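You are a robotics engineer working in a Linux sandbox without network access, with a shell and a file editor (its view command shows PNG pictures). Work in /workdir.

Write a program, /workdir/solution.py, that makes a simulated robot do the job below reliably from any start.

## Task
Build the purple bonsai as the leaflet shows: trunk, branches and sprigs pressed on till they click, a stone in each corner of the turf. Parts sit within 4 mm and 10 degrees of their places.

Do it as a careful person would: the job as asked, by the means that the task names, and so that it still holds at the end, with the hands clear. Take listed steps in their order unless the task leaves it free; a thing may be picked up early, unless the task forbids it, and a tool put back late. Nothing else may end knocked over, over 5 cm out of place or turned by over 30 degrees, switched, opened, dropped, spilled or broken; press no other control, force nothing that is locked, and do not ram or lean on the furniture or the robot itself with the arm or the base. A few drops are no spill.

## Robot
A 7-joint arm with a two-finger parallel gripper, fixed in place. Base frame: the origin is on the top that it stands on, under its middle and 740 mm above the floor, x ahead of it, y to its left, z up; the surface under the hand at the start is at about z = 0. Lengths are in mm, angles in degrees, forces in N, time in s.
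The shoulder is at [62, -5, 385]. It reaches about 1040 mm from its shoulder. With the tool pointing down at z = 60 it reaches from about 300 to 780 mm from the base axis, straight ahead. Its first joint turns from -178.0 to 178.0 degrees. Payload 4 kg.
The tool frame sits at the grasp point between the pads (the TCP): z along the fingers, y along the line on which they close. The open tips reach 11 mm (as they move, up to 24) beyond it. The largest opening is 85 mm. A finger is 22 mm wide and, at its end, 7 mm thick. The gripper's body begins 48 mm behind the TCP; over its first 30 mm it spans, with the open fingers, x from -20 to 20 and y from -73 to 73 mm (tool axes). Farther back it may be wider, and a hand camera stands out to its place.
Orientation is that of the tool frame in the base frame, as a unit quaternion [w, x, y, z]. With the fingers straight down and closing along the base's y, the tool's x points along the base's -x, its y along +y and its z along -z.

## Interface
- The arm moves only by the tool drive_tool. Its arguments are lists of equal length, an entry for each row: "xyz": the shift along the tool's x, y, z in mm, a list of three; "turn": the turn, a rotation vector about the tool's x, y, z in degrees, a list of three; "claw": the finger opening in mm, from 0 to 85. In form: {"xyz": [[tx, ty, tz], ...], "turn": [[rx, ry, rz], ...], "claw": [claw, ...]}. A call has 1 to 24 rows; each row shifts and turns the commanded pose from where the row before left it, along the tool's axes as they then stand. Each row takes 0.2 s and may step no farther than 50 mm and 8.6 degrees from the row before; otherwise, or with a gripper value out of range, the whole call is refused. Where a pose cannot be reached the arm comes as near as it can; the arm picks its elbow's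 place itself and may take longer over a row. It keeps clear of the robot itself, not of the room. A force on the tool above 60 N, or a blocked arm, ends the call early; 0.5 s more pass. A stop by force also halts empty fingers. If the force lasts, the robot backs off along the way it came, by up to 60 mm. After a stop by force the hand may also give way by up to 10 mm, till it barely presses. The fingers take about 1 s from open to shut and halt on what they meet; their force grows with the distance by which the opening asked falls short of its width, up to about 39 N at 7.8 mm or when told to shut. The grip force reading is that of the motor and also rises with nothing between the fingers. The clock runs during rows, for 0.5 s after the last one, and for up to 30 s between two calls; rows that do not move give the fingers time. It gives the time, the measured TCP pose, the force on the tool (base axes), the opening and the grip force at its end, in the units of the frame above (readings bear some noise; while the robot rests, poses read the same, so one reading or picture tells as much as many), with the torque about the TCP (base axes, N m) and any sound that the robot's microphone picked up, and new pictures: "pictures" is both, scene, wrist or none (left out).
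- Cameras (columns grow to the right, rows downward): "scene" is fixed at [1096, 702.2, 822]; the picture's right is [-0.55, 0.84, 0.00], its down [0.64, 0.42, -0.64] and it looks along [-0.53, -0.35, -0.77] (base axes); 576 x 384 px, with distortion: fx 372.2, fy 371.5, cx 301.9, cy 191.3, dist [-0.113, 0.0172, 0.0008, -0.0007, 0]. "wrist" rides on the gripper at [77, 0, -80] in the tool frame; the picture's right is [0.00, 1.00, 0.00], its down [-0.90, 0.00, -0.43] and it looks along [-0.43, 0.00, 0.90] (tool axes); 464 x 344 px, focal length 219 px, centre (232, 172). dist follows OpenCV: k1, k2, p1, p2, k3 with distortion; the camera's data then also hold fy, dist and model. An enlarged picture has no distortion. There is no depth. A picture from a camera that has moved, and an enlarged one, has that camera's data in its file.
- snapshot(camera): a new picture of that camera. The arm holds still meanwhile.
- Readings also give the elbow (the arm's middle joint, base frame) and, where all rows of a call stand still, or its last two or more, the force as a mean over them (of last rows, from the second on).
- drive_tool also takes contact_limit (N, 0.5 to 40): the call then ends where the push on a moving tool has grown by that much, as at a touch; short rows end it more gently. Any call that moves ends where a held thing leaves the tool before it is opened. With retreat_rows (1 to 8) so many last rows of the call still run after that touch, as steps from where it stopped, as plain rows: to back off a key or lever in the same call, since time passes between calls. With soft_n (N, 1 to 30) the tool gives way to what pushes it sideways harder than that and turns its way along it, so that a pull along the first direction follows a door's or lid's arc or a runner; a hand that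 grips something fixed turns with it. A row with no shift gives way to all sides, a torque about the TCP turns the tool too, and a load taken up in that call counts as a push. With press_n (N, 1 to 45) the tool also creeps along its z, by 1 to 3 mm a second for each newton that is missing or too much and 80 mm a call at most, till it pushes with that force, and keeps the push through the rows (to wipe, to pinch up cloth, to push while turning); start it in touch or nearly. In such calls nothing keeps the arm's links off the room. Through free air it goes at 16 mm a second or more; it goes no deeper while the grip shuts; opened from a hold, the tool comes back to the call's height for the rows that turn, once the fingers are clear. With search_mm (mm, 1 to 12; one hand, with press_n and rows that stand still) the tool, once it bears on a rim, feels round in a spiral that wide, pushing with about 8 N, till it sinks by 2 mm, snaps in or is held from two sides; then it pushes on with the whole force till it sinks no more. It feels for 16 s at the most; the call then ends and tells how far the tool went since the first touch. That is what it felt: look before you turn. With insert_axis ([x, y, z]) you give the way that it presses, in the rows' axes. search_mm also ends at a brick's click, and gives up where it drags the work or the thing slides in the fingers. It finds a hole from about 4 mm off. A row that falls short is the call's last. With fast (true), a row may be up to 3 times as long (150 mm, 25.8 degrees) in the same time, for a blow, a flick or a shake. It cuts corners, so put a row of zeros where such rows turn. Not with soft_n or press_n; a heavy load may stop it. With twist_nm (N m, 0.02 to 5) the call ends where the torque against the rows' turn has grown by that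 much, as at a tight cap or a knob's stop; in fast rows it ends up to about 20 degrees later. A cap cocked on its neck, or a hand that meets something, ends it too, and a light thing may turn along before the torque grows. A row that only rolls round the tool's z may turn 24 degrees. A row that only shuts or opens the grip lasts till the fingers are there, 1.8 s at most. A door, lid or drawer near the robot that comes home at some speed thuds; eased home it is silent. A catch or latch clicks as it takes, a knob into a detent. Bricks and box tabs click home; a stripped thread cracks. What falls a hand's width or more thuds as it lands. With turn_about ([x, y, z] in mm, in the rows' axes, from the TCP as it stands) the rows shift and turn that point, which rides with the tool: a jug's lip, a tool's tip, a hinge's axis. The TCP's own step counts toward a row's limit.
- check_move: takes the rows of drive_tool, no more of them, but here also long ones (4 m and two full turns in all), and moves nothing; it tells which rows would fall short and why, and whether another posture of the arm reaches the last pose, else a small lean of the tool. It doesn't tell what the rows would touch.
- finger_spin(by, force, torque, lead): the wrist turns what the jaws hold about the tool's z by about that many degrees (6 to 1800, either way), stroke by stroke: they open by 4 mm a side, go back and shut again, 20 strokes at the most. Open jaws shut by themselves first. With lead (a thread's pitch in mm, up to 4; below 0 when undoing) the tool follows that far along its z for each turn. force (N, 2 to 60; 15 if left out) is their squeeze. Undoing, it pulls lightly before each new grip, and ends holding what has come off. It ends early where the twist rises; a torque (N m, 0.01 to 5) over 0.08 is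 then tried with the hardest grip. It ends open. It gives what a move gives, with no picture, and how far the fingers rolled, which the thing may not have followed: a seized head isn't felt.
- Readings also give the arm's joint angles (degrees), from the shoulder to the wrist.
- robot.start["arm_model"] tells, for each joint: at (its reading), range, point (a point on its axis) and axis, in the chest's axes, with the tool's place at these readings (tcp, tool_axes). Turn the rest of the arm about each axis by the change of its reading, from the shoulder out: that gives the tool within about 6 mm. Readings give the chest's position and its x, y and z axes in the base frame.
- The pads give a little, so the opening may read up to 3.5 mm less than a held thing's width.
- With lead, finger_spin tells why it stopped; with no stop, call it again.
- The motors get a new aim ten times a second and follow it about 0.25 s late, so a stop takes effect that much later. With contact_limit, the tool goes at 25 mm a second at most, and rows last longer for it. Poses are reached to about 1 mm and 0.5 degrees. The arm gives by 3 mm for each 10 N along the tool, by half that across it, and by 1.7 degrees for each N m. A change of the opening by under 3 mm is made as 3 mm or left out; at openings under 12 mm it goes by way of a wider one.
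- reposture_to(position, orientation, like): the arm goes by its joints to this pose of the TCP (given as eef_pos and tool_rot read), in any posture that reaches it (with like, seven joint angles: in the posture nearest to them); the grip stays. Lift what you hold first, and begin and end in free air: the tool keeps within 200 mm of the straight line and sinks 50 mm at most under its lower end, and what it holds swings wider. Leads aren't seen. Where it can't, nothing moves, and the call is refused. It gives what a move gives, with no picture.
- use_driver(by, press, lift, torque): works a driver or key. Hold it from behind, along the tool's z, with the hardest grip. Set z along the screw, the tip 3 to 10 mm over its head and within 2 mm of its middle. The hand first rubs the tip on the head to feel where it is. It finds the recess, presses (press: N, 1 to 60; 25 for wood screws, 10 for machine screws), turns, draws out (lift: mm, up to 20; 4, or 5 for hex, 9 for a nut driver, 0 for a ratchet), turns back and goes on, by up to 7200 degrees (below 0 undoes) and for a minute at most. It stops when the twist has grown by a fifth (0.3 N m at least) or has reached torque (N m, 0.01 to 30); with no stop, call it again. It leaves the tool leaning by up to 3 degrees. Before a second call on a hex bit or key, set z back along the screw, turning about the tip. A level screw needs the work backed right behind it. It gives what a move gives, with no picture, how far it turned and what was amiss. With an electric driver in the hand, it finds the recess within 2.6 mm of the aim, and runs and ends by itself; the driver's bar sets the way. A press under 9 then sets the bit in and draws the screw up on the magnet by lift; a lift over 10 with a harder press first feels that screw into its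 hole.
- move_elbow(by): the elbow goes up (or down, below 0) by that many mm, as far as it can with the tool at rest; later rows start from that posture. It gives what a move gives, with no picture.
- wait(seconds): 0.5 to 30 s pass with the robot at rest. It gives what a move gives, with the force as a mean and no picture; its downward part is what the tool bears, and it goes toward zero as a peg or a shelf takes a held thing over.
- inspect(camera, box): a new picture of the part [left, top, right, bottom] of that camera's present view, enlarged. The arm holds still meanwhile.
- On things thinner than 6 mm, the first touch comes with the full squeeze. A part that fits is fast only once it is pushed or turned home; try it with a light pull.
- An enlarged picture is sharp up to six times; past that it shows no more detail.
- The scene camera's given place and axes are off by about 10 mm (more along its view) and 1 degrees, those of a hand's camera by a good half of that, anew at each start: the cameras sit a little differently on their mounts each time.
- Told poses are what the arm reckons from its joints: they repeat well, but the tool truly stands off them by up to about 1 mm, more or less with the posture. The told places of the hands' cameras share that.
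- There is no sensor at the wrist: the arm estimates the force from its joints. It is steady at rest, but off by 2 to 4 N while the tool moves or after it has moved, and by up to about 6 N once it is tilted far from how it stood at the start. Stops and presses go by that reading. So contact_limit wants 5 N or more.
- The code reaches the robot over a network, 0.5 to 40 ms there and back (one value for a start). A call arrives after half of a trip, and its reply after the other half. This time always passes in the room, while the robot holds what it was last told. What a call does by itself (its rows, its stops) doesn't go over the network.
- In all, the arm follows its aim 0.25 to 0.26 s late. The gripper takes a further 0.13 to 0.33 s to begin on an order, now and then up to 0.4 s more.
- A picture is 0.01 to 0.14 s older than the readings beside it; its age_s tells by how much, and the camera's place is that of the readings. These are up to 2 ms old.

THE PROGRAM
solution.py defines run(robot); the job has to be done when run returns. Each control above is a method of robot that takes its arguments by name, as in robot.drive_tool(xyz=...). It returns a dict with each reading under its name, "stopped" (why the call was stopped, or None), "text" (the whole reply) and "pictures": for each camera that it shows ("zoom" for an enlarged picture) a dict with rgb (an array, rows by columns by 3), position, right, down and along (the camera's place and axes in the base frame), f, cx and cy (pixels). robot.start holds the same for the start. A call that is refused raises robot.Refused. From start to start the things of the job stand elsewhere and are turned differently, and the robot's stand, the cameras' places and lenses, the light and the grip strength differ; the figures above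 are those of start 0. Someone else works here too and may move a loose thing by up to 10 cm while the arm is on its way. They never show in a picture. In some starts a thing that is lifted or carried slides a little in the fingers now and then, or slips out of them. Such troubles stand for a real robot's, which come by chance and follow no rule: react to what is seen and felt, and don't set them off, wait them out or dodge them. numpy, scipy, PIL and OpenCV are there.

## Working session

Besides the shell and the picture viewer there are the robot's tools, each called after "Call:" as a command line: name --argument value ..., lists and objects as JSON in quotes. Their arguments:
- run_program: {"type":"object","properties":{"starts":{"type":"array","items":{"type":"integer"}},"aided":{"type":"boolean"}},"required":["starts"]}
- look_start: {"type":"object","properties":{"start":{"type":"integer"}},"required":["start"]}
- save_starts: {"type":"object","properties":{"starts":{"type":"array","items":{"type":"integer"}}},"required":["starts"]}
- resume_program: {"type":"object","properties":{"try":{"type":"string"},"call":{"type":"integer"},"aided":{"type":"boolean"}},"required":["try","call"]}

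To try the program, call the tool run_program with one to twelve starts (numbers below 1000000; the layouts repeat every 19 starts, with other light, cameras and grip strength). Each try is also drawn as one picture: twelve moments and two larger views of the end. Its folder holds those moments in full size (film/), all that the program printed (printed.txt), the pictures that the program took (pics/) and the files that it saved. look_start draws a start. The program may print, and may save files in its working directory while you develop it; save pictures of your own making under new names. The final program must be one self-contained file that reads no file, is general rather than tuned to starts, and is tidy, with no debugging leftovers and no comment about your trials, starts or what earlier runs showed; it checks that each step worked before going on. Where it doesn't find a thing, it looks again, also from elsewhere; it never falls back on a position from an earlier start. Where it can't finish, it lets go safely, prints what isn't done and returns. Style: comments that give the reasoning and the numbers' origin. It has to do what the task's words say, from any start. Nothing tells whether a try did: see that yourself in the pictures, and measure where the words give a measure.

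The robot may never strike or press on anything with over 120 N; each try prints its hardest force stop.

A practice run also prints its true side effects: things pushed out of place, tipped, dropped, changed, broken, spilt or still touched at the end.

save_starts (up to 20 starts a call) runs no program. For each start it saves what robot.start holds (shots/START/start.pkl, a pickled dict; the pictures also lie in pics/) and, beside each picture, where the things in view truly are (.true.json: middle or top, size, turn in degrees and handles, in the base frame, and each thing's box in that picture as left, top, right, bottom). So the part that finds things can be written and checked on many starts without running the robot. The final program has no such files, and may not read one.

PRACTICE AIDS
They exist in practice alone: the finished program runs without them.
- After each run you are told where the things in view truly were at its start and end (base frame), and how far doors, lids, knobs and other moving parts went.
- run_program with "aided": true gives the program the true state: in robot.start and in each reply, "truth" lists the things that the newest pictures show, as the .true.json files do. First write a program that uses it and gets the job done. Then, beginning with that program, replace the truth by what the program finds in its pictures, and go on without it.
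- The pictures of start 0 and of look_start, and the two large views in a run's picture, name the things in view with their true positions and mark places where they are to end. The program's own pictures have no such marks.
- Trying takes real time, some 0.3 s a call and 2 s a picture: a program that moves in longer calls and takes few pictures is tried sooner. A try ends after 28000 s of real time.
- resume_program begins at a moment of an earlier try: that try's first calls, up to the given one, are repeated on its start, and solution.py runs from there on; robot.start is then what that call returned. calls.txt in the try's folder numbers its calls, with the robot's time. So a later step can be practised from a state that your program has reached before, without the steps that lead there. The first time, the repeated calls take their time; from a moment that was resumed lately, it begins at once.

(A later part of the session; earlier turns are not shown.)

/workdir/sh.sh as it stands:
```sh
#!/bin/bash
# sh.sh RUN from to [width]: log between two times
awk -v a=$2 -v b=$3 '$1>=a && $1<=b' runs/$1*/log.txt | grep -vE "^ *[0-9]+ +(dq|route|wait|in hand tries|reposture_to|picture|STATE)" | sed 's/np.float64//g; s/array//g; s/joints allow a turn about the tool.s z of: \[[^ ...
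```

View /workdir/tmp/a.png

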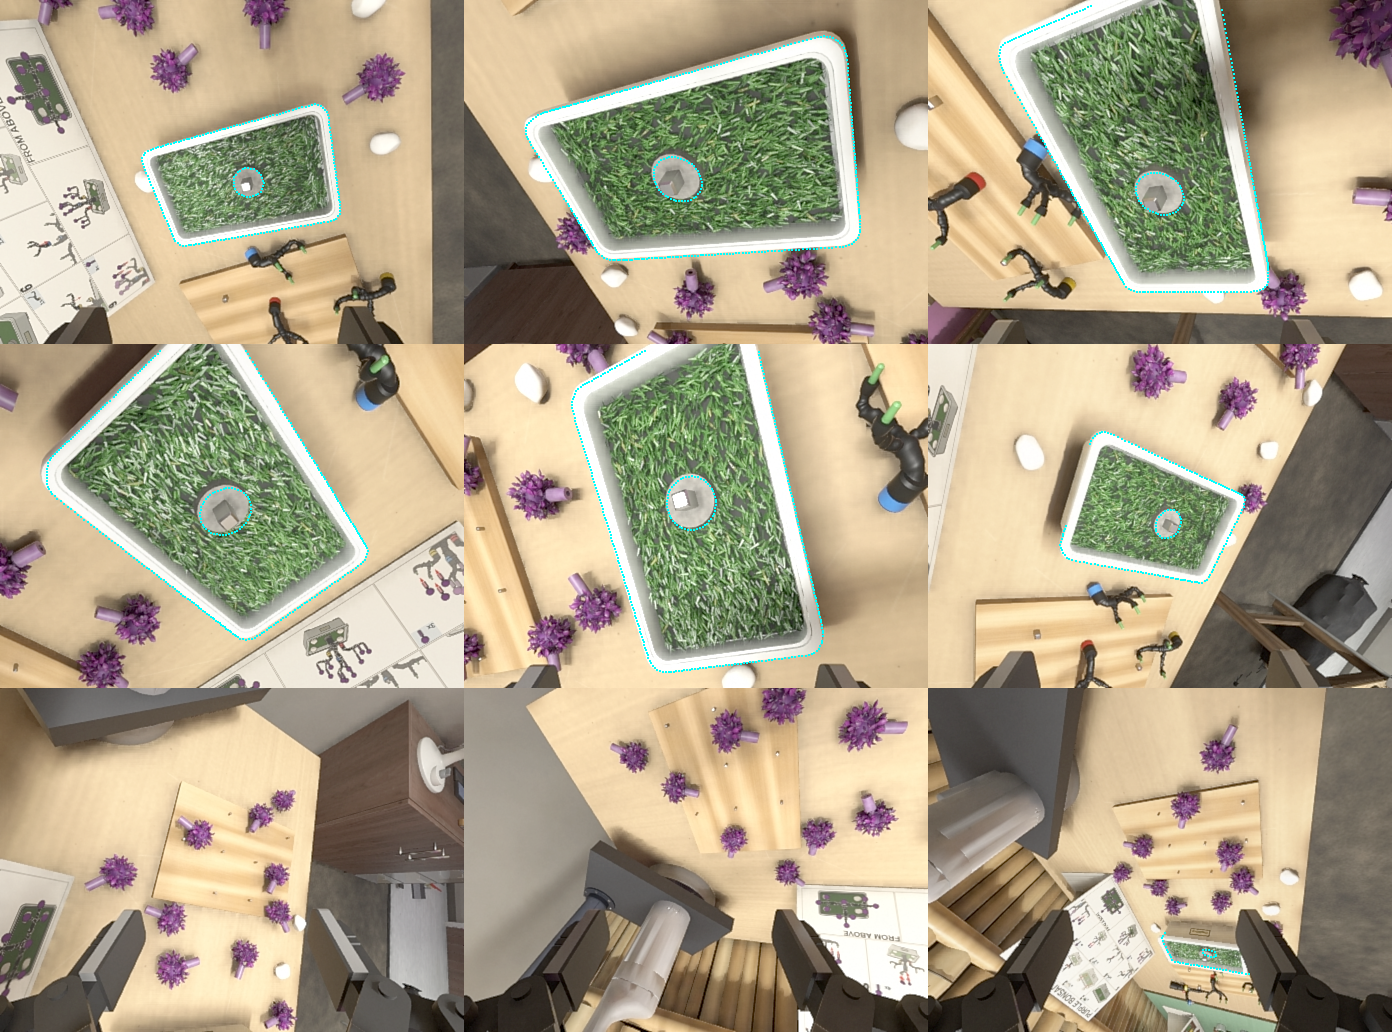

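```bash
cd /workdir && cat src/40_parts.py | head -150
```

```text
PIN_LENGTH, PEG_LENGTH = 11.5, 13.0
ALL_ROUND = np.arange(0, 360, 15.0)


def drum_balls(x, y, low, high, radius):
    """Balls (x, y, z, radius) that fill an upright cylinder, for collision checks."""
    r = min(radius, (high - low) / 2, max(0.42 * radius, 4.0))
    levels = np.linspace(low + r, high - r, int((high - low - 2 * r) / r) + 2)
    count = int(np.ceil(2 * np.pi * (radius - r) / r)) if radius - r > 2 else 0
    if count == 0:
        return np.array([[x, y, z, radius] for z in np.clip(levels, low + radius / 2, high - radius / 2)])
    middles = np.vstack([ring([x, y, z], radius - r, count) for z in levels] + [[x, y, low + r], [x, y, high - r]])
    return np.column_stack([middles, np.full(len(middles), r)])


def chain_balls(chain, spacing=4.0):
    chain = np.asarray(chain, float)
    along = np.r_[0, np.cumsum(norm(np.diff(chain[:, :3], axis=0)))]
    at = np.linspace(0, along[-1], int(along[-1] / spacing) + 2)
    return np.column_stack([np.interp(at, along, column) for column in chain.T])


def loop_balls(corners, radius, spacing):
    return chain_balls([(*corner, radius) for corner in (*corners, corners[0])], spacing)


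def placed_balls(T, balls):
    return np.column_stack([apply(T, balls[:, :3]), balls[:, 3]])


def grips_on(middle, axis, width, cost, depths=(6, 13)):
    """Ways to pinch a cylinder: the closing line turned round its axis, the fingers leant about that line (at 0
    they point against the axis), their tips so deep past the middle. A slanting pad reaches deeper with its corner,
    so its tip may stay short. Rows of (tool pose, width, cost)."""
    axis = unit(axis)
    first = frame_zy(-axis, EY if abs(axis[1]) < 0.9 else EX)
    grips = []
    for lean in np.arange(-120, 121, 15.0):  # no hand gets at a part's place from below
        across, along = abs(np.sin(np.radians(lean))), abs(np.cos(np.radians(lean)))
        for depth in depths:
            least = depth == min(depths)
            depth -= 9 * along * least * (across > 0.6)
            grips += [(pose(middle, rot(axis * turn) @ first @ rot([0, lean, 0])) @ pose([0, 0, depth - tip_depth(width)]),
                       width, cost + 0.4 * least) for turn in ALL_ROUND]
    return grips


def presses_on(top, width, turns, leans):
    """Ways to set the fingertips' lowest edge on a level face, with what stands on it (so wide) between them."""
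    return [(pose(top, rot(turn * UP) @ rot(180 * EX) @ rot(lean * EY)) @ pose([11 * np.sign(lean), 0, -tip_depth(width)]),
             width, abs(lean) / 15) for turn in turns for lean in leans]


def columns(rows):
    return dict(zip(("tool", "width", "cost"), map(np.array, zip(*rows))))


class Kind:
    """A sort of part: its look, its bulk, and how to hold it. The `firm` grips serve to put it in its place, the
    `presses` to push it home from above. The `holds` (x, y, z, radius) are where it can be pinched anyhow, to lay
    it down another way."""

    def __init__(self, name, shape, balls, firm=(), holds=(), presses=(), spare=12, pins=(), core=None, collars=()):
        self.name, self.shape, self.balls, self.spare, self.pins = name, shape, np.vstack(balls), spare, pins
        self.firm, self.presses, self.holds = columns(firm), columns(presses), np.array(holds, float)
        self.core, self.collars = core, dict(collars)
        self.middle = (self.balls[:, :3].min(0) + self.balls[:, :3].max(0)) / 2
        self.reach = np.max(norm(self.balls[:, :3] - self.middle) + self.balls[:, 3])

    @cached_property
    def grips(self):
        return self.pinches(*self.firm.values())

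    def pinches(self, tools, widths, costs):
        """Those grips that really pinch the part, and whose hand clears it when coming in `spare` mm wider."""
        # Limbs are bent and knotty: the pads meet whatever stands out most between them.
        x, y, z = apply(inv(tools), self.balls[:, :3]).transpose(2, 0, 1)
        tip = tip_depth(widths)[:, None]
        aside = np.hypot(np.maximum(np.abs(x) - 11, 0), np.maximum(np.abs(z - tip + 19) - 19, 0))
        between_pads = (aside < self.balls[:, 3]) & (np.abs(y) < widths[:, None] / 2 + 8)
        bulge = np.sqrt(np.maximum(self.balls[:, 3] ** 2 - aside ** 2, 0))
        high, low = np.where(between_pads, y + bulge, -99).max(1), np.where(between_pads, y - bulge, 99).min(1)
        knotty = high - low - widths
        tools = tools @ pose(np.outer((high + low) / 2 * (knotty > 1), EY))
        free = knotty < (9 if self is STONE else 6)
        widths = widths + 3 * np.ceil(np.maximum(knotty - 1, 0) / 3)
        for width in np.unique(widths[free]):
            rows = free & (widths == width)
            gaps = [gap_to_balls(tools[rows], width, self.balls, slice(2, None), most=5) + 1]
            gaps += [gap_to_balls(tools[rows] @ pose([0, 0, -back]), width + self.spare, self.balls, most=5)
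                     for back in (0, 15, 30, 50)]
            free[rows] = np.min(gaps, 0) > 2.5
        return dict(tool=tools[free], width=widths[free], cost=(costs + 0.2 * np.maximum(knotty, 0))[free])

    @cached_property
    def rests(self):
        """The poses in which it lies on a level top at z = 0, its middle over the origin. They are the faces of its
        hull that have the centre of mass well inside. A sprig lies on its crown's side."""
        if self is STONE:
            return np.eye(4)[None]
        if self is SPRIG:
            return pose([-30, 0, 21.5], rot(90 * EY) @ axis_turns(UP, np.array([0, 35, 145, 180, 215, 325])))
        corners = np.vstack([corners for _, corners in self.shape.pieces(np.array([1e4, 0, 0]))])
        centre = np.average(self.balls[:, :3], 0, self.balls[:, 3] ** 2)
        faces_down = []
        for plane in ConvexHull(corners).equations:
            T = pose(axes=frame_zy(-plane[:3], unit([0.31, 0.83, 0.47])).T)
            points = apply(T, corners - centre)
            feet = points[points[:, 2] < points[:, 2].min() + 0.5, :2]
            inside = -ConvexHull(feet, qhull_options="QJ").equations[:, 2].max() if len(feet) > 3 else 0
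            if inside > 7 and -points[:, 2].min() < 42:  # with less it rolls off the socket's round edge
                faces_down.append((inside, shifted(T, np.r_[-apply(T, self.middle)[:2], -apply(T, corners)[:, 2].min()])))
        rests = []
        for _, T in sorted(faces_down, key=lambda face: -face[0]):
            if all(angle_between(T[2, :3], other[2, :3]) > 20 for other in rests):
                rests.append(T)
        return np.array(rests)

    @cached_property
    def propped(self):
        """On a bare top a branch rolls over. With its main limb on a board's edge it stands on its socket, leaning by
        under 10 degrees. This is that pose, with the origin under the point that bears on the board."""
        for lean in np.arange(0, 15, 0.25):
            T = nudged(np.eye(4), [0, 0, 0, 0, lean, 0], 10.4 * EX)
            x, y, z, radius = min(placed_balls(T, chain_balls(self.shape.limbs[0])), key=lambda ball: ball[2] - ball[3])
            if z - radius < BOARD_TOP:
                return shifted(T, [-x, -y, 0])


def twig_solids(x, y, z):
    """A twig's end: a black cup with its top at z, and the green pin on it."""
    return [("green", drum(x, y, z, z + PIN_LENGTH, 2.35, count=16)), ("black", drum(x, y, z - 7.8, z, 4.35, 5.75, 16))]


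def twig_balls(x, y, z):
    return np.vstack([chain_balls([(x, y, z, 2.4), (x, y, z + PIN_LENGTH - 2, 2.4)], 3), [x, y, z - 3.5, 6]])


def limb_holds(limbs):
    return [(*ball[:3], round(ball[3])) for limb in limbs for ball in chain_balls(limb, 9)[1:] if ball[3] > 3]


def branch_kind(name, colour, limbs, pins):
    """Held by its socket, a branch takes the press straight along the peg. Held by its main limb, it can only be set
    on the peg, and best with the socket near by and on the hand camera's side."""
    solids = [(colour, drum(0, 0, 0, 10.2, 10.37)), ("black", drum(0, 0, 10.2, 25, 10.15))]
    balls = [drum_balls(0, 0, 0, 25, 10.3)] + [chain_balls(limb) for limb in limbs] + [twig_balls(*pin) for pin in pins]
    holds = limb_holds(limbs) + [(0, 0, z, 10.5) for z in (6, 10, 14, 18)] + [(x, y, z - 3, 5.5) for x, y, z in pins]
    firm = grips_on([0, 0, 15], UP, 21, 0)
    for before, ball, after in zip(*(np.array(limbs[0])[k:] for k in range(3))):
```

```bash
cd /workdir && ./sh.sh 032_start29 985 1410 170 | grep -v "truth\|drive_tool {} "
```

```text
1004 in hand [ 0.  -0.1 -0.2] [ 0.2 -0.   0. ] match 0.70 304
1007 line up: held [-0.2 -0.  -0.3] [ 0.  -0.3  0.1] match 0.78 [276  13] target [-0.2  2.  -0.4] match 0.41 [34 76] pic 130
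1011 drive_tool {'contact_limit': 6} -> t1088 [533.1, 103.1, 208.5] F[-0.4, 0.6, 0.7] w20.7  | stopped in row 8: the force on the tool changed by as much as was asked; th
1011 touch at [ 0.6 -0.9 11.4] aimed [ 0.  0. -0.]
1013 drive_tool {'press_n': 7, 'insert_axis': [-0.26074383966531617, -0.0007439196566770834, 0.9654077359645159]} -> t1090 [533.0, 103.6, 202.6] F[0.1, -0.5, 0.7] w20.7 
1013 pushed to [ 0.5 -0.4  5.5]
1016 drive_tool {'press_n': 11, 'insert_axis': [-0.26210068029931166, 0.000653807126897582, 0.9650403131076333]} -> t1091 [533.2, 103.3, 199.5] F[-1.6, -2.1, 10.2] w20.7 
1016 pushed to [ 0.7 -0.7  2.4]
1019 drive_tool {'press_n': 9, 'insert_axis': [-0.26228608841378565, 0.003646032511958247, 0.9649832714982771]} -> t1093 [533.2, 103.3, 199.5] F[-1.2, -1.9, 8.7] w20.7 
1019 pressed 9 4.9 [0. 0. 0.]
1021 drive_tool {'press_n': 13, 'insert_axis': [-0.2607488821162599, 0.0024317470983017953, 0.9654035980258051]} -> t1095 [533.7, 103.2, 199.2] F[-2.2, -2.2, 12.0] w20.7 
1021 pressed 13 4.6 [0.1 0.  0. ]
1023 drive_tool {'press_n': 17, 'insert_axis': [-0.26228608841378565, 0.003646032511958247, 0.9649832714982771]} -> t1096 [533.2, 103.0, 198.5] F[-4.0, -2.4, 17.8] w20.7 
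1023 pressed 17 3.9 [-0.  0.  0.]
1039 check [-0.4  0.2 -0.2] [ 0.2 -0.2  0. ] match 0.60 0.69 base [1.  1.2 0. ]
1039 ===== sprig 1 on the forked branch
1040 ranks [ 2.7  3.1  6.   3.   3.4 20.7 22.  20.8 60.   7.9]
1049 stock [('sprig', 264, 147, 35, 90)] 10
1049 located match 1.00 41
1049 pick 13 seat 504 both 13 best 2.6
1054 grip 256 cost 2.6 width 42.0 z in part [-0.4 -0.6 -0.7] at [ 7.4 12.8 57.7] z [-0.1 -0.7 -0.7]
1055 sharpened 1.0 0.7 match 0.91 78
1057 drive_tool {'contact_limit': 7} -> t1144 [273.8, 174.4, 49.6] F[0.2, 0.5, 0.4] w57.0 
1060 TROUBLE the fingers did not get round the sprig
1061 ranks [ 2.9  5.9  3.2  3.6 20.6 22.1 21.  60.   7.8  8.4]
1069 stock [('sprig', 75, 297, 22, 97), ('sprig', 64, 230, 33, 180)] 10
1069 located match 0.84 31
1069 pick 17 seat 504 both 7 best 3.0
1073 grip 206 cost 3.0 width 42.0 z in part [-0.8 -0.4 -0.5] at [14.2  8.2 52.5] z [ 0.1 -0.6 -0.8]
1074 sharpened 1.3 4.3 match 0.93 70
1076 drive_tool {'contact_limit': 7} -> t1175 [73.3, 321.7, 38.4] F[-0.1, 1.1, 0.7] w55.9 
1080 drive_tool {'contact_limit': 25} -> t1180 [72.7, 322.5, 78.4] F[-1.5, 0.3, 0.8] w32.9 
1081 in hand [ 1.2 -1.1  1.5] [129.3  -1.1  76.1] match 1.00 45
1082 watch [1.5 3.3 0. ] 1.1 match 0.36 801
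1082 bring [2.5 2.8 3.1 3.2] 2 1.7689710743833107
1091 in hand [-0.4 -0.   0.8] [-0.1 -1.1 -0. ] match 0.98 45
1093 line up: held [ 0.5  0.1 -0.9] [0.1 1.5 0.2] match 0.92 [75  9] target [-2.1  1.6 -0.8] match 0.59 [50 28] pic 143
1098 drive_tool {'contact_limit': 6} -> t1196 [525.6, 40.4, 273.1] F[-1.3, -0.3, 0.6] w42.2  | stopped in row 9: the force on the tool changed by as much as was asked; th
1098 touch at [ 0.8 -0.3  9.1] aimed [0. 0. 0.]
1101 drive_tool {'press_n': 7, 'insert_axis': [0.8570531310132938, 0.00016802217892758486, 0.5152280100973329]} -> t1197 [525.1, 40.8, 267.4] F[0.1, -1.3, 0.6] w42.9 
1101 pushed to [0.3 0.1 3.4]
1104 drive_tool {'press_n': 9, 'insert_axis': [0.8615227164151059, -0.0005536932539373374, 0.5077187238269998]} -> t1199 [524.8, 40.6, 262.8] F[-2.3, -0.7, 7.0] w42.9  | 
1104 pressed 9 1.3 [0. 0. 0.]
1109 ===== sprig 2 on the forked branch
1110 ranks [ 3.2  2.6  2.8 20.7 22.1 20.8  7.3  8.2 21.3]
1118 stock [('sprig', 304, 360, 21, 90)] 9
1118 located match 0.93 42
1118 pick 34 seat 528 both 12 best 2.4
1125 grip 159 cost 2.4 width 42.0 z in part [-0.7 -0.7 -0.3] at [11.5 11.5 47.3] z [ 0.3 -0.1 -0.9]
1126 sharpened 0.6 0.2 match 0.92 90
1129 drive_tool {'contact_limit': 7} -> t1234 [285.0, 357.0, 37.5] F[-0.7, 0.6, 2.1] w56.2 
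1134 drive_tool {'contact_limit': 25} -> t1239 [284.8, 357.1, 77.2] F[0.4, 0.2, 1.3] w31.8 
1136 in hand [0.1 0.3 0.8] [130.    0.2  36. ] match 0.95 41
1137 watch [1.7 3.2 0. ] 1.1 match 0.32 792
1137 bring [2.6 2.7 3.6 7.5] 2 1.9146453986879106
1150 in hand [-1.5 -0.1  0.9] [-0.  -1.9  0.1] match 0.98 43
1153 line up: held [ 0.8  0.1 -2.3] [0.  2.1 0. ] match 0.97 [63  9] target [-1.6  2.  -0.5] match 0.43 [36 23] pic 151
1160 drive_tool {'contact_limit': 6} -> t1257 [556.0, 86.5, 272.4] F[-2.9, 0.4, 1.4] w42.5  | stopped in row 12: the force on the tool changed by as much as was asked; th
1160 touch at [ 0.1 -1.   2.2] aimed [0. 0. 0.]
1163 drive_tool {'press_n': 9, 'insert_axis': [0.9652027223081585, 0.015062344538874506, 0.2610686320221402]} -> t1259 [556.0, 86.4, 271.9] F[-2.7, -0.6, 9.7] w42.5 
1163 pressed 9 4.2 [0. 0. 0.]
1165 drive_tool {'press_n': 13, 'insert_axis': [0.965855748192899, 0.013676117039697067, 0.258719225233557]} -> t1260 [556.1, 86.0, 271.3] F[-3.7, -0.3, 13.7] w42.5  | he
1165 pressed 13 3.6 [-0.2  0.   0. ]
1171 ===== sprig 3 on the forked branch
1172 ranks [ 4.1  2.9  7.2 22.1 20.9  7.2  8.3 21.2]
1179 stock [('sprig', 420, 358, 21, 90)] 8
1179 located match 0.95 44
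1179 pick 39 seat 552 both 18 best 2.3
1184 grip 210 cost 2.3 width 42.0 z in part [-0.  -0.9 -0.5] at [ 0.  16.4 52.5] z [ 0.2  0.5 -0.9]
1185 sharpened 0.6 0.3 match 0.94 89
1187 drive_tool {'contact_limit': 7} -> t1294 [411.1, 335.7, 37.3] F[0.0, -2.0, 1.0] w55.9 
1192 drive_tool {'contact_limit': 25} -> t1300 [410.4, 335.0, 77.2] F[-0.1, -1.1, 1.1] w33.3 
1193 in hand [ 0.7 -0.4  1.2] [77.7 -0.7 45.9] match 1.00 46
1194 watch [1.3 2.9 0. ] 1.1 match 0.32 790
1194 bring [2.  2.  2.4 2.7] 2 1.3604137228191293
1202 in hand [-16.3  -0.6  12.6] [  1.1 -17.5  -0. ] match 0.83 36
1202 bring [0.6 1.5 1.6 2.2] 4 0.031330108642578125
1208 in hand [ 9.7  0.7 -0.5] [-3.2  3.9 -1.2] match 0.90 40
1210 line up: held [ 1.8 -0.2 -3.5] [ 0.5  4.8 -0.2] match 0.71 [52  0] target [-1.9  2.4  0.1] match 0.81 [68 44] pic 160
1215 drive_tool {'contact_limit': 6} -> t1322 [486.6, 78.6, 283.4] F[-3.0, 0.7, 2.8] w33.3  | stopped in row 13: the force on the tool changed by as much as was asked; th
1215 touch at [ 0.1 -0.1 -2. ] aimed [ 0.  0. -0.]
1217 drive_tool {'press_n': 9, 'insert_axis': [0.7683119546845278, 0.003670337337186247, 0.640065050532109]} -> t1324 [486.6, 78.6, 283.2] F[-4.2, 0.6, 8.8] w33.3 
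1217 pressed 9 3.3 [0. 0. 0.]
1219 drive_tool {'press_n': 13, 'insert_axis': [0.7699466448697337, 0.0029293797378565356, 0.6381015458280851]} -> t1325 [486.6, 78.6, 283.1] F[-4.8, 0.7, 13.3] w33.3 
1219 pressed 13 3.2 [-0.1 -0.   0. ]
1221 drive_tool {'press_n': 17, 'insert_axis': [0.772531759627895, 0.0008600576238607938, 0.6349755433614052]} -> t1327 [486.7, 78.6, 283.1] F[-5.6, 0.7, 17.4] w33.3 
1221 pressed 17 3.2 [-0.4 -0.   0. ]
1222 drive_tool {'press_n': 22, 'insert_axis': [0.7750974909756495, -0.0012155757640583131, 0.6318404876698033]} -> t1328 [486.9, 78.6, 283.0] F[-6.1, 0.7, 21.9] w33.3 
1222 pressed 22 3.1 [-0.7 -0.   0. ]
1224 drive_tool {'press_n': 28, 'insert_axis': [0.7767101809911741, -0.0019650984900559387, 0.6298550889947481]} -> t1329 [486.2, 78.7, 283.0] F[-5.8, 0.5, 29.2] w33.3 
1224 pressed 28 3.1 [-1.1 -0.   0. ]
1231 pin shows [(-1.0), (-0.6431904154655215)]
1234 presses [1.1 1.1 1.1 1.1] 47
1240 drive_tool {'contact_limit': 10} -> t1348 [503.5, 66.0, 317.3] F[0.7, -0.4, 1.9] w0.0 
1240 drive_tool {'press_n': 8, 'insert_axis': [0.00143256839273234, 0.004025862791505058, 0.9999908700466137]} -> t1349 [503.8, 66.0, 311.0] F[0.5, -0.3, 1.7] w0.0 
1240 pressed 8 5.7 [0. 0. 0.]
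1241 drive_tool {'press_n': 14, 'insert_axis': [0.000281902461748235, 0.004462455990227382, 0.9999900034588033]} -> t1350 [503.8, 65.9, 296.2] F[0.8, -1.0, 1.1] w0.0 
1241 pressed 14 -9.1 [-0.  0.  0.]
1249 check [-0.4  1.5  0.1] [0.  0.  1.3] match 0.00 0.60 base [ 1.2  1.2 -0.1]
1256 check [-0.6  1.8  0.2] [0.  0.  1.3] match 0.00 0.60 base [ 1.1  1.4 -0.2]
1267 check [-0.6  1.9  0.1] [ 0.  -0.   1.4] match 0.12 0.62 base [ 1.2  1.5 -0.1]
1267 TROUBLE the sprig 3 on the forked branch is not in its place
1268 ranks [20.7 20.9 22.1 20.9 23.3 24.6 21.5 20.4]
1277 stock [] 8
1282 stock [('sprig', 545, 90, 77, 90)] 9
1282 located match 0.54 28
1282 pick 0 seat 0 both 0 best inf
1283 TROUBLE the sprig is out of reach
1283 ranks [64]
1310 stock [('sprig', 545, 88, 77, 90)] 9
1310 located match 0.78 45
1310 pick 0 seat 0 both 0 best inf
1310 TROUBLE the sprig is out of reach
1311 ranks [68]
1348 stock [('sprig', 544, 90, 77, 90)] 9
1349 located match 0.43 46
1361 stock [('sprig', 545, 90, 77, 90)] 9
1361 located match 0.55 64
1361 pick 0 seat 0 both 0 best inf
1362 TROUBLE the sprig is out of reach
1362 ranks [20.9 21.1 21.7 20.6 23.1 25.  21.6 20.8 72. ]
1374 stock [('sprig', 295, 48, 35, 90), ('sprig', 261, -16, 21, 90)] 9
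1374 located match 0.91 45
1374 pick 12 seat 0 both 0 best inf
1375 TROUBLE the sprig is out of reach
1375 ranks [20.6 20.7 23.1 24.5 21.5 20.4 72.  24.6 21.7]
1383 stock [] 9
1388 stock [] 9
1403 stock [('sprig', 545, 88, 77, 90)] 8
1403 TROUBLE the sprig is not where it was
```

```bash
cd /workdir && sed -n 150,270p src/40_parts.py; cat src/50_plan.py
```

```text
    for before, ball, after in zip(*(np.array(limbs[0])[k:] for k in range(3))):
        if 15 < ball[0] < 62:
            firm += [(tool, width, cost + 2.0 * (tool[0, 0] > 0))
                     for tool, width, cost in grips_on(ball[:3], (after - before)[:3], 12, 2.5 + ball[0] / 30, (8,))]
    return Kind(name, Shape(solids + [s for pin in pins for s in twig_solids(*pin)], limbs), balls, firm, holds,
                presses_on([0, 0, 25], 13, (0, 180), (-24, -12, 0, 12, 24)), pins=pins, collars={colour: (0, 0, 5)})


# The tops of the trunk's collars, with the heading of the branch that goes on each; and its own pin.
STUBS = {"red": ((-40, 0, 62), 180), "yellow": ((42, 0, 82), 0), "blue": ((-2, 42, 102), 90)}
TRUNK_TIP = (0, -12, 166)


def trunk_kind():
    """It is held by its upper stem, as the planter's rim leaves no room at its foot. Held by a collar, it can only
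    be set on its peg: a push so far off the axis would jam it."""
    solids = [("black", drum(0, 0, 0, 39, 15.5))] + twig_solids(*TRUNK_TIP)
    balls = [drum_balls(0, 0, 0, 39, 15.5), twig_balls(*TRUNK_TIP)] + [chain_balls(limb) for limb in TRUNK_LIMBS]
    holds = limb_holds(TRUNK_LIMBS) + [(0, 0, z, 15.5) for z in (8, 16, 24, 32)] + [(*(TRUNK_TIP - 3 * UP), 5.5)]
    stem = np.array(TRUNK_LIMBS[0])
    firm = [grip for k in (7, 10, 11) for grip in grips_on(stem[k, :3], stem[k + 1, :3] - stem[k - 1, :3], round(2 * stem[k, 3]), 0)]
    for colour, ((x, y, z), _) in STUBS.items():
        solids += [(colour, drum(x, y, z - 7.9, z, 10.45)), ("black", drum(x, y, z - 12.9, z - 7.9, 7.5, 10.05)),
                   ("hidden", block((x - 4.3, x + 4.3), (y - 4.3, y + 4.3), (z, z + PEG_LENGTH)))]  # mirrors its surroundings
        balls += [drum_balls(x, y, z - 10, z, 10.45), drum_balls(x, y, z, z + PEG_LENGTH, 5)]
        holds += 2 * [(x, y, z - 4, 10.5)] + [(x, y, z + 6, 4.5)]
        firm += grips_on([x, y, z - 4], UP, 21, 2.5, depths=(7, 12))
    return Kind("trunk", Shape(solids, TRUNK_LIMBS), balls, firm, holds, presses_on(TRUNK_TIP, 5, ALL_ROUND, (-15, 0, 15)),
                pins=[TRUNK_TIP], collars={colour: top - 4 * UP for colour, (top, _) in STUBS.items()})


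CROWN = np.array([0, 0, 43.0])  # the middle of a sprig's crown, which is 42 mm thick and 36 mm long


def sprig_shape(squeeze=1.0, bush=1.0):
    """The smooth stem is what can be measured; the ragged crown only hides it. A grip flattens the stem too (along y)."""
    crown = [ring(CROWN + bush * z * UP, bush * radius, 16) for z, radius in ((-22, 12), (-15, 22), (0, 26), (15, 21), (22, 9))]
    return Shape([("lilac", drum(0, 0, 0, 24, 5.9) * [1, squeeze, 1]), ("hidden", np.vstack(crown))])


def sprig_kind():
    # Only a stem that leans toward the hand camera is seen past the crown.
    firm = [(tool, width, cost + 2.0 * np.clip(1 + tool[2, 0] / 0.4, 0, 1) + 1.0 * (tool[2, 2] > 0.1))
            for tool, width, cost in grips_on(CROWN, UP, 42, 0, depths=(8, 14))]
    return Kind("sprig", sprig_shape(), [drum_balls(0, 0, 24, 60, 21.5), drum_balls(0, 0, 0, 26, 6)], firm,
                [(0, 0, 35, 21), (*CROWN, 21), (0, 0, 51, 21), (0, 0, 8, 6)], presses_on([0, 0, 60], 0, ALL_ROUND, (-40, -20, 0, 20, 40)), spare=14)


def stone_kind():
    balls = [[x, y, 10, 10] for x in (-7, 0, 7) for y in (-3.3, 3.3)]
    # From above, as tilted pads would roll it. Across, it is widest 14 mm up, so the fingertips may stay above its
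    # middle and clear the rim in a corner of the turf. Along, it is widest in the middle and squirts out of such a grip.
    firm = [(pose([0, 0, 10], rot(turn * UP) @ rot(180 * EX) @ rot(lean * EY)) @ pose([0, 0, depth - abs(lean) / 15 - tip_depth(width)]),
             width, cost + abs(lean) / 30)
            for turns, width, depth, cost in (((0, 180), 27, 2, 0), ((0, 180), 27, -1, 4), ((90, 270), 35, 3.5, 1))
            for turn in turns for lean in (-30, -15, 0, 15, 30)]
    return Kind("stone", Shape([("stone", STONE_CORNERS)]), [balls], firm, [(0, 0, 10, 13.5)], spare=9)


def rounded(a, b, radius, z):
    """The outline of a level rectangle with half sides a and b and round corners."""
    return np.vstack([[sx * (a - radius), sy * (b - radius), z] + radius * heading(np.arange(0, 91, 15.0) + 90 * quarter)
                      for quarter, (sx, sy) in enumerate([(1, 1), (-1, 1), (-1, -1), (1, -1)])])


# The planter's origin is the middle of its foot; its label faces -y, and the peg stands 10 mm left of the middle.
TURF, RIM = 56.0, 73.7
TRUNK_SEAT = pose([-10, 0, 64.6])
STONE_PLACES = [pose([x, y, TURF]) for x in (-74, 74) for y in (-34, 34)]


def planter_kind():
    lip = np.vstack([rounded(113, 68.1, 12.6, RIM), rounded(114.7, 69.8, 14.3, RIM - 1.7), rounded(114.7, 69.8, 14.3, 58.4)])
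    pot = np.vstack([rounded(108, 63, 14, 58.4), rounded(100, 55, 14, 0)])
    shape = Shape([("white", lip), ("hidden", pot), ("grey", drum(-10, 0, 64.4, 64.6, 19.2))])
    walls = [loop_balls(rounded(110.4, 65.4, 10, RIM - 4.5), 4.6, 5), loop_balls(rounded(108.5, 63.5, 10, 60), 6.3, 8)]
    return Kind("planter", shape, walls + [drum_balls(-10, 0, 52, 64.6, 19.2), drum_balls(-10, 0, 64, 82, 7.5)],
                core=block((-108, 108), (-63, 63), (0, TURF - 1)))


def board_kind(name, a, b, pegs, radius):
    """A board 14 mm thick with half sides a and b, and pegs 13 mm high. Its edges are faint, hence 2 mm more bulk."""
    core = block((-a, a), (-b, b), (0, BOARD_TOP))
    balls = [loop_balls(block((5 - a, a - 5), (5 - b, b - 5), [7])[[0, 1, 3, 2]], 7, 6)]
    balls += [[[x, y, z, radius] for z in (17, 23)] for x, y in pegs]
    return Kind(name, Shape([]), balls, pins=[(x, y, BOARD_TOP + 4) for x, y in pegs], core=core)


BOARD_TOP = 14.0
BOARDS = [board_kind("sprig board", 100, 135, block((-75, 0, 75), (-112.5, -37.5, 37.5, 112.5), [0])[:, :2], 4),
          board_kind("branch board", 115, 150, [(-76, 85), (65, 75), (30, -6), (-33, -121)], 8)]


PLANTER, STONE, TRUNK, SPRIG = planter_kind(), stone_kind(), trunk_kind(), sprig_kind()
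BRANCHES = {
    "red": branch_kind("long branch", "red", LONG_LIMBS, [(100, 0, 44), (57, 34, 56), (52, -34, 62)]),
    "yellow": branch_kind("short branch", "yellow", SHORT_LIMBS, [(84, 0, 42), (40, -34, 54), (42, 34, 60)]),
    "blue": branch_kind("forked branch", "blue", FORKED_LIMBS, [(72, 0, 44), (26, 31, 58), (30, -31, 62)])}


class Part(Body):
    def __init__(self, kind, at, play=(4, 4, 4, 6, 6, 6)):
        super().__init__(kind.shape, at, play, pivot=kind.middle)
        self.kind, self.views = kind, []
        self.tried, self.failures = [], 0  # the grips that have failed on it, and how often it has as a whole

    @property
    def on_peg(self):
        """Whether it stands upright on a board."""
        return self.kind is not STONE and self.pose[2, 2] > 0.99 and abs(self.pose[2, 3] - BOARD_TOP) < 5

    @property
    def middle(self):
        return apply(self.pose, self.kind.middle)

    @property
    def balls(self):
        return placed_balls(self.pose, self.kind.balls)


# ---------------------------------------------------------------- keeping clear and planning

class Trouble(Exception):
    """A step did not work as planned."""


def faces(corners):
    """The planes (outward normal, offset) of a convex block."""
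    return np.unique(ConvexHull(corners).equations.round(4), axis=0).astype(np.float32)


# The robot's own stand, measured in pictures: the plate, the foot under it, the pole and the arm's column.
STAND_BLOCKS = [faces(block((-97, 123), (-135, 220), (50, 104))), faces(drum(0, 0, -10, 60, 115, count=8)),
                faces(drum(-55, 175, 100, 1500, 45, count=8))]
STAND_BALLS = loop_balls([(-89, -127, 96), (115, -127, 96), (115, 212, 96), (-89, 212, 96)], 8, 16)
COLUMN = faces(drum(60, 0, 100, 440, 62, count=8))


class Obstacles:
    """What the robot has to keep clear of: convex blocks and balls. Gaps are told up to FAR."""

    FAR = 40.0

    def __init__(self, blocks, balls):
        self.blocks, self.balls = blocks, balls
        self.tree = cKDTree(self.balls[:, :3])

    def block_gap(self, points, radii=0.0, blocks=None):
        """The least gap of each group of balls (groups x balls x 3) to the blocks."""
        points = points.astype(np.float32)
        gaps = np.full(len(points), self.FAR)
        middle = points.mean(1)
        size = norm(points - middle[:, None]).max(1) + np.max(radii)
        for planes in blocks or self.blocks + [COLUMN]:
            near = (middle @ planes[:, :3].T + planes[:, 3]).max(1) < size + self.FAR
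            outside = np.full(points[near].shape[:2], -np.inf, np.float32)
            for plane in planes:
                np.maximum(outside, points[near] @ plane[:3] + plane[3], outside)
            gaps[near] = np.minimum(gaps[near], (outside - radii).min(1))
        return gaps

    def ball_gap(self, points, radii):
        distance, nearest = self.tree.query(points, 3, distance_upper_bound=self.FAR + np.max(radii) + 10)
        return np.minimum(((distance - np.r_[self.balls[:, 3], 0][nearest]).min(-1) - radii).min(1), self.FAR)

    def hand_gap(self, tools, opening, most=FAR):
        near = self.balls[cKDTree(tools[:, :3, 3] - 110 * tools[:, :3, 2]).query(self.balls[:, :3])[0] < 170 + most]
        return np.minimum(self.block_gap(apply(tools, hand_corners(opening))), gap_to_balls(tools, opening, near, most=most))

    def load_gap(self, tools, load):
        points = apply(tools, load[:, :3])
        return np.minimum(self.block_gap(points, load[:, 3]), self.ball_gap(points, load[:, 3]))

    def arm_gap(self, kin, q):
        """The links, about 95 mm thick, as rows of balls."""
        tools, points, _ = kin.chain(q)
        shoulder, elbow, wrist, flange = points[:, 1], points[:, 3], points[:, 5], tools[:, :3, 3] - 255 * tools[:, :3, 2]
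        upper = shoulder[:, None] + np.linspace(0.4, 1, 5)[:, None] * (elbow - shoulder)[:, None]
        fore = np.concatenate([elbow[:, None] + np.linspace(0.15, 1, 6)[:, None] * (wrist - elbow)[:, None], flange[:, None]], 1)
        return np.minimum.reduce([self.block_gap(upper, 55, self.blocks), self.block_gap(fore, 52), self.ball_gap(fore, 52)])


JOINT_WEIGHT = np.array([1.0, 1.0, 0.6, 0.8, 0.5, 0.6, 0.25])  # about how far each joint swings the hand
SWIVELS = (0, -25, 25, -55, 55)


def short_of(value, wish):
    """0 where a value is as good as wished, rising to 1 as it falls to nothing."""
    return np.clip(1 - value / wish, 0, None)


def best_postures(kin, obstacles, stations, near):
    """For tool poses that follow each other on short straight ways (stations x ways x 4 x 4): the cost of each way
    (inf where the arm cannot go it) and the best posture at its first station."""
    q = np.stack([kin.postures(station, SWIVELS) for station in stations])
    slack = kin.slack(q).min(0)
    fine = (slack > 3) & (np.abs(q - q[0]).max((0, 3)) < 50)
    cost = np.full(fine.shape, np.inf)
    if fine.any():
        ways = q[:, fine]
        gap_left = np.min([obstacles.arm_gap(kin, postures) for postures in ways[:2]], 0)
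        # A straight wrist or elbow makes small moves of the tool into large ones of the joints.
        bent = short_of(np.abs(ways[..., 5]).min(0), 25) + short_of(ways[..., 3].min(0), 25)
        cost[fine] = np.where(gap_left > 4, 2 * short_of(slack[fine], 15) + 2 * short_of(gap_left, 30) + 2 * bent
                              + np.abs(ways[0] - near) @ JOINT_WEIGHT / 300, np.inf)
    cost += np.tile(np.abs(SWIVELS), 2) / 120
    best = cost.argmin(1)
    rows = np.arange(len(best))
    return cost[rows, best], np.nan_to_num(q[0, rows, best])


BACK_OFF, LIFT = 70.0, 40.0  # the open hand comes and goes along its fingers; the full hand goes up and down


def rate_grips(kin, obstacles, tools, widths, spare, near, least=1.2, way=UP):
    """The cost of taking or leaving a thing with the hand at each of these poses, and the postures there."""
    clear = np.full(len(tools), 8.0)
    for width in np.unique(widths):
        for back, up, opening in ([(0, 0, width), (0, 0, width + spare)] + [(b, 0, width + spare) for b in (20, 45, BACK_OFF)]
                                  + [(0, u, width) for u in (15, LIFT)]):
            rows = np.nonzero((widths == width) & (clear > least))[0]
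            moved = shifted(tools[rows] @ pose([0, 0, -back]), up * way)
            over_table = apply(moved, hand_corners(opening))[..., 2].min(1, initial=99) > least
            clear[rows[~over_table]] = least
            if over_table.any():
                rows = rows[over_table]
                clear[rows] = np.minimum(clear[rows], obstacles.hand_gap(moved[over_table], opening, 8) - 0.04 * (back + up))
    cost, q = np.full(len(tools), np.inf), np.zeros((len(tools), 7))
    rows = clear > least
    if rows.any():
        at = tools[rows]
        cost[rows], q[rows] = best_postures(kin, obstacles, [at, at @ pose([0, 0, -BACK_OFF]), shifted(at, LIFT * way)], near)
    return cost + 4 * short_of(clear, 7) ** 2, q


def loose_grips(kin, obstacles, part, count=1500):
    """Random pinches on a part's holds, among those that the arm can reach and that keep the hand off the table.
    Near the end of its reach few will do, and only fingers that point away from the shoulder."""
    way = part.middle - kin.shoulder
    far = np.clip((norm(way) - 800) / 200, 0, 1)
    random, kind, many = np.random.default_rng(part.failures), part.kind, int((20 + 50 * far) * count)
    holds = kind.holds[random.integers(len(kind.holds), size=many)]
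    widths = 2 * holds[:, 3]
    fingers = heading(azimuth_of(way) + random.uniform(-1, 1, many) * (180 - 135 * far), -np.degrees(np.arcsin(random.uniform(0.15, 1, many))))
    axes = frame_zy(fingers, np.cross(UP, fingers) + 1e-6) @ axis_turns(UP, random.normal(0, 25, many) + random.choice((0, 180), many))
    upright = fingers[:, 2] < -0.9
    axes[upright] = axes[upright] @ axis_turns(UP, random.uniform(0, 360, upright.sum()))
    depth = random.uniform(3.5, 10, many)  # of the pad past the hold's middle
    tools = pose(apply(part.pose, holds[:, :3]), axes) @ pose(np.column_stack([random.uniform(-5, 5, many), 0 * depth, depth - tip_depth(widths)]))
    rows = np.nonzero((kin.slack(kin.postures(tools, (0, -40, 40))) > 3).any(1))[0][:4 * count]
    for width in np.unique(widths):
        some = rows[widths[rows] == width]
        rows = np.setdiff1d(rows, some[obstacles.block_gap(apply(tools[some], hand_corners(width + kind.spare))) < 1])
    rows = rows[:count]
    weight_arm = norm(holds[rows, :3] - kind.middle) / 60  # far from its middle a part hangs askew
    return kind.pinches(inv(part.pose) @ tools[rows], widths[rows], 1.5 + weight_arm + short_of(depth[rows], 7))


def find_route(kin, obstacles, start, goal, opening, load=None, allowed=None):
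    """Postures to go through, joint by joint, or None. Tries the shortest ways through a cloud of raised postures
    and checks only those. `allowed` says where the tool may be."""

    def gaps(q):
        tools = kin.forward(q)
        found = np.minimum(obstacles.hand_gap(tools, opening, 25), obstacles.arm_gap(kin, q))
        found = found if load is None else np.minimum(found, obstacles.load_gap(tools, load))
        return (found if allowed is None else np.where(allowed(tools[:, :3, 3]), found, -1)), tools[:, :3, 3]

    end_gaps, ends = gaps(np.array([start, goal]))

    def free(q):
        """20 mm to spare, except near an end that is itself closer than that to something."""
        found, places = gaps(q)
        return found > np.minimum(20, (end_gaps - 1.5 + 0.12 * norm(places[:, None] - ends)).min(1))

    def way_is_free(a, b):
        steps = int(np.abs(b - a) @ JOINT_WEIGHT / 1.8) + 3
        return free(np.linspace(a, b, steps)).all()

    if way_is_free(start, goal):
        return [goal]
    random = np.random.default_rng(0)
    for count, scatter in ((50, 10), (200, 30)):
        share = np.r_[np.zeros(count // 4), np.ones(count // 4), random.random(count // 2)]
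        cloud = start + share[:, None] * (goal - start)
        cloud += random.normal(0, scatter, cloud.shape) * (0.15 + 4 * share * (1 - share))[:, None]
        tools = kin.forward(cloud) @ pose(np.outer(random.uniform(0, 80, len(cloud)), -UP))
        raised = kin.refine(shifted(tools, np.outer(random.uniform(0, 10 * scatter + 130, len(cloud)), UP)), cloud, 4)[0]
        cloud[:, 1] -= np.sign(cloud[:, 1]) * random.uniform(0, scatter + 15, len(cloud))  # with a straight wrist, only the shoulder lifts the hand calmly
        cloud = np.vstack([raised, cloud[::2]])
        nodes = np.vstack([start, goal, cloud[free(cloud) & (kin.slack(cloud) > 4)]])
        length = norm((nodes[:, None] - nodes) * JOINT_WEIGHT) + 12
        length[0, 1] = length[1, 0] = 0  # no link
        known = set()
        for _ in range(3 * count):
            before = dijkstra(length, indices=1, return_predecessors=True)[1]
            if before[0] < 0:
                break
            route = [0]
            while route[-1] != 1:
                route.append(before[route[-1]])
            for a, b in zip(route, route[1:]):
                if (a, b) not in known and not way_is_free(nodes[a], nodes[b]):
                    length[a, b] = length[b, a] = 0
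                    break
                known.add((a, b))
            else:
                return list(nodes[route[1:]])
    return None
```

```bash
cd /workdir && cat tmp/v1.py; grep -E "picture" runs/032_start29/log.txt | awk '$1>=1190 && $1<=1312' | tr '\n' ';'; python tmp/v1.py 032_start29 156 158 159 160 161 162 163 168 170
```

```text
from dev import *
import sys
V=resumed(sys.argv[1])
ims=[]
for k in map(int,sys.argv[2:]):
    v=V[k]; im=(255*(v.rgb[...,::-1]/255)**0.7).astype(np.uint8); im=cv2.resize(im,(464,344)); cv2.putText(im,str(k)+' '+v.tag,(5,15),0,.5,(0,255,255)); ims.append(im)
n=3 if len(ims)!=4 else 2
while len(ims)%n and len(ims)>n: ims.append(0*ims[0])
cv2.imwrite('tmp/a.png',np.vstack([np.hstack(ims[k:k+n]) for k in range(0,len(ims),n)]))
1193 picture 156 held f435;1194 picture 157 watch f1226;1202 picture 158 held f437;1208 picture 159 held f474;1209 picture 160 lineup f794;1210 picture 161 lineup f2191;1230 picture 162 sits f765;1231 picture 163 sits f2194;1245 picture 164 after f463;1248 picture 165 after f463;1256 picture 166 after f462;1267 picture 167 after f463;1273 picture 168 locate f425;1277 picture 169 locate f427;1281 picture 170 locate f424;1293 picture 171 locate f426;1309 picture 172 locate f425;
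```

View /workdir/tmp/a.png

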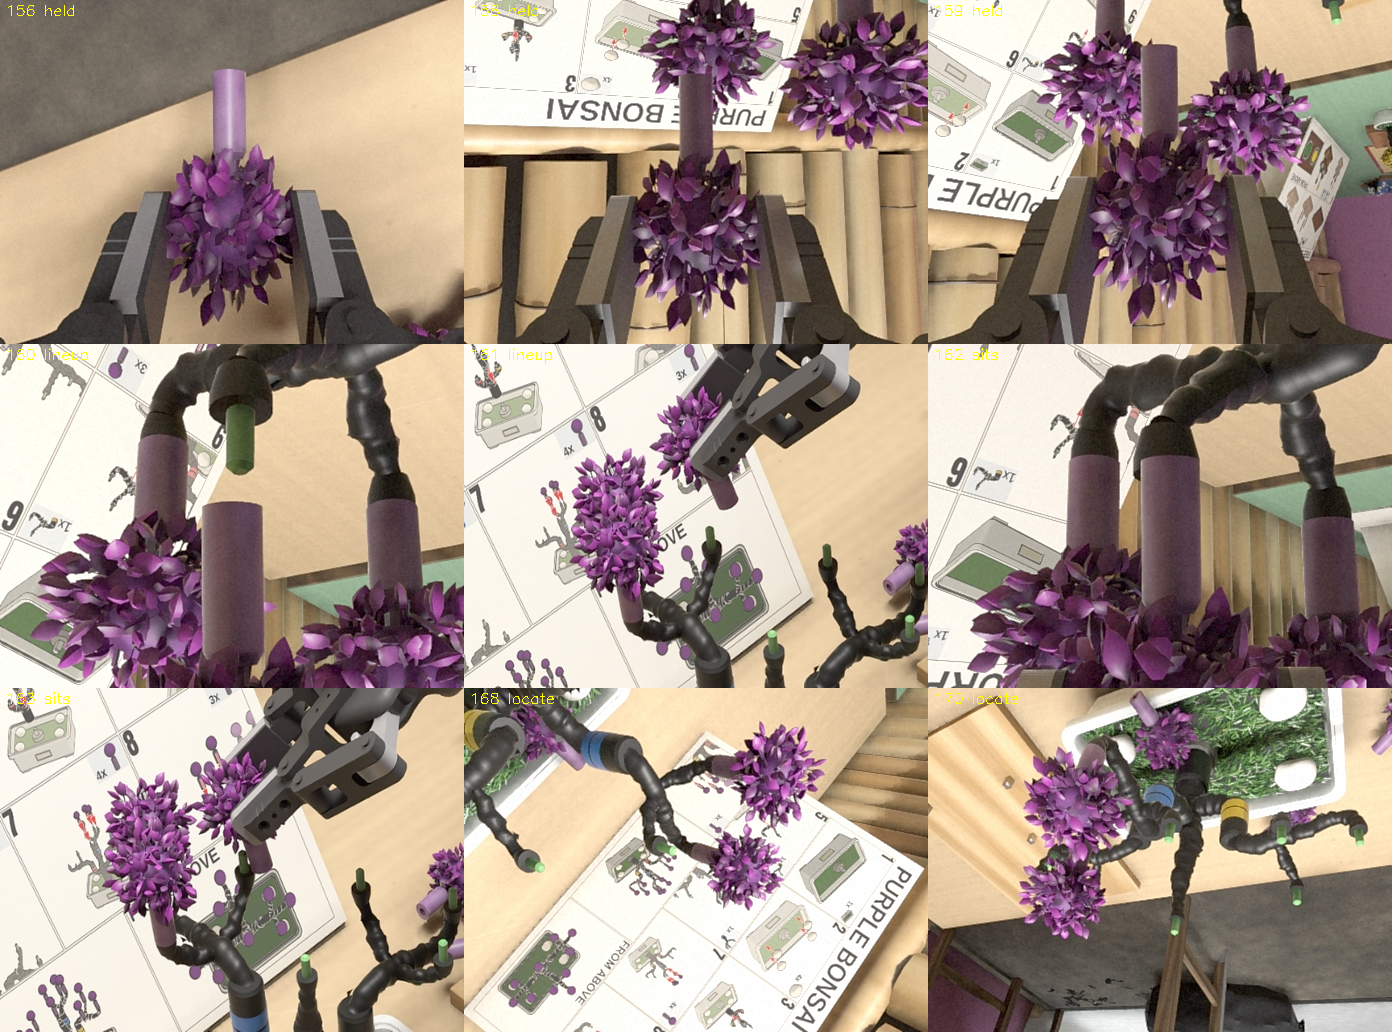

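```bash
cd /workdir && grep -n "def hold_play" -A75 src/72_find_parts.py | head -110
```

```text
211:def hold_play(kind):
212-    """How far from where it was pinched a part is mostly found. A crown rolls, a stone's flat sides keep it level."""
213-    return np.array({SPRIG: [2, 0.8, 2, 3, 5, 3], STONE: [1, 0.8, 1, 1.5, 2, 5]}.get(kind, [1.2, 0.8, 1.2, 3, 5, 3]), float)
214-
215-
216-def presence(part, views):
217-    """From -1 to 1, how well the views show a part where it is thought to be."""
218-    if part.kind is STONE:
219-        twin = Part(STONE, part.pose, (1, 1, 0.5, 1, 1, 3))
220-        fit([twin], views)
221-        return 2 * twin.match - 0.6
222-    if part.kind is SPRIG:
223-        return np.mean([crown_votes(view, apply(part.pose, CROWN)[None])[0] for view in views])
224-    points = apply(part.pose, probes_of(part.kind)[0][1])
225-    return np.mean([open_mean(view, view.probe("black", points, 6), points) for view in views])
226-
227-
228-def swung_poses(held, view, pinch):
229-    """Pinched by a twig or a collar, a black part may swing round by 40 degrees. These poses suit its colours best."""
230-    six = np.random.default_rng(0).normal(size=(3000, 6)) * [2, 1, 2, 15, 25, 15]
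231-    pivot, turns = apply(inv(held.pose), pinch), rot(six[:, 3:]) @ held.pose[:3, :3]
232-
233-    def rate(T):
234-        return black_score(held.kind, view.tool @ T, [view], 4) - 0.03 * norm((apply(T, pivot) - pinch) * [1, 3, 1])
235-
236-    poses = climb(pose(pinch + six[:, :3] - turns @ pivot, turns), rate, np.array([2, 1, 2, 4, 4, 4]), pivot, seeds=60, rounds=5, tries=30)[0]
237-    return distinct(poses, 8, 6, 10)
238-
239-
240-def find_in_hand(held, view, opening):
241-    """The pads centre a part, but it may roll between them, turn or slide. If it is not found near where it is
242-    thought to be, fits start from farther and farther off."""
243-    kind, play, pinch = held.kind, hold_play(held.kind), np.array([0, 0, tip_depth(opening) - 9])
244-    if kind is SPRIG:
245-        held.shape = sprig_shape(min(opening / 40, 1))
246-        held.pose = pose(held.pose[:3, 3], frame_zy(held.pose[:3, 2], EY))
247-        pinch = apply(held.pose, CROWN)
248-    if kind is STONE and opening < 29:  # it has turned its narrow side to the pads
249-        across = held.pose[:3, 1] * np.sign(held.pose[1, 1])
250-        held.pose = nudged(held.pose, np.r_[0, -held.middle[1], 0, np.degrees(np.cross(across, EY))], held.middle)
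251-    random, trials = np.random.default_rng(0), []
252-    for count, scatter in ((1, 0), (8, 1), (20, 2)):
253-        starts = [nudged(held.pose, six, pinch) for six in scatter * random.normal(size=(count, 6)) * play * [1.5, 0.4, 1.5, 1.7, 1.7, 1.7]]
254-        if scatter == 1 and kind in BLACK_KINDS:
255-            starts += swung_poses(held, view, pinch)
256-        for start in starts:
257-            trial = Body(held.shape, start, max(1, scatter) * play, True, apply(inv(start), pinch))
258-            fit([trial], [view], (6, 5, 4, 3, 2, 1.2, 0.8, 0.6))
259-            moved = np.r_[apply(trial.pose @ inv(held.pose), pinch) - pinch, rotvec(trial.pose[:3, :3] @ held.pose[:3, :3].T)] / play
260-            trials.append((trial.match * min(trial.seen / 14, 1) - 0.015 * norm(moved), trial))
261-        score, best = max(trials, key=lambda trial: trial[0])
262-        if score > (0.7 if kind is SPRIG else 0.5):
263-            break
264-    log("   in hand tries", len(trials), "score %.2f" % score)  # DEV
265-    if score > 0.25:
266-        held.pose, held.pivot = best.pose, best.pivot
267-    held.match, held.seen = best.match, best.seen
268-    return score > 0.25
269-
270-
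```

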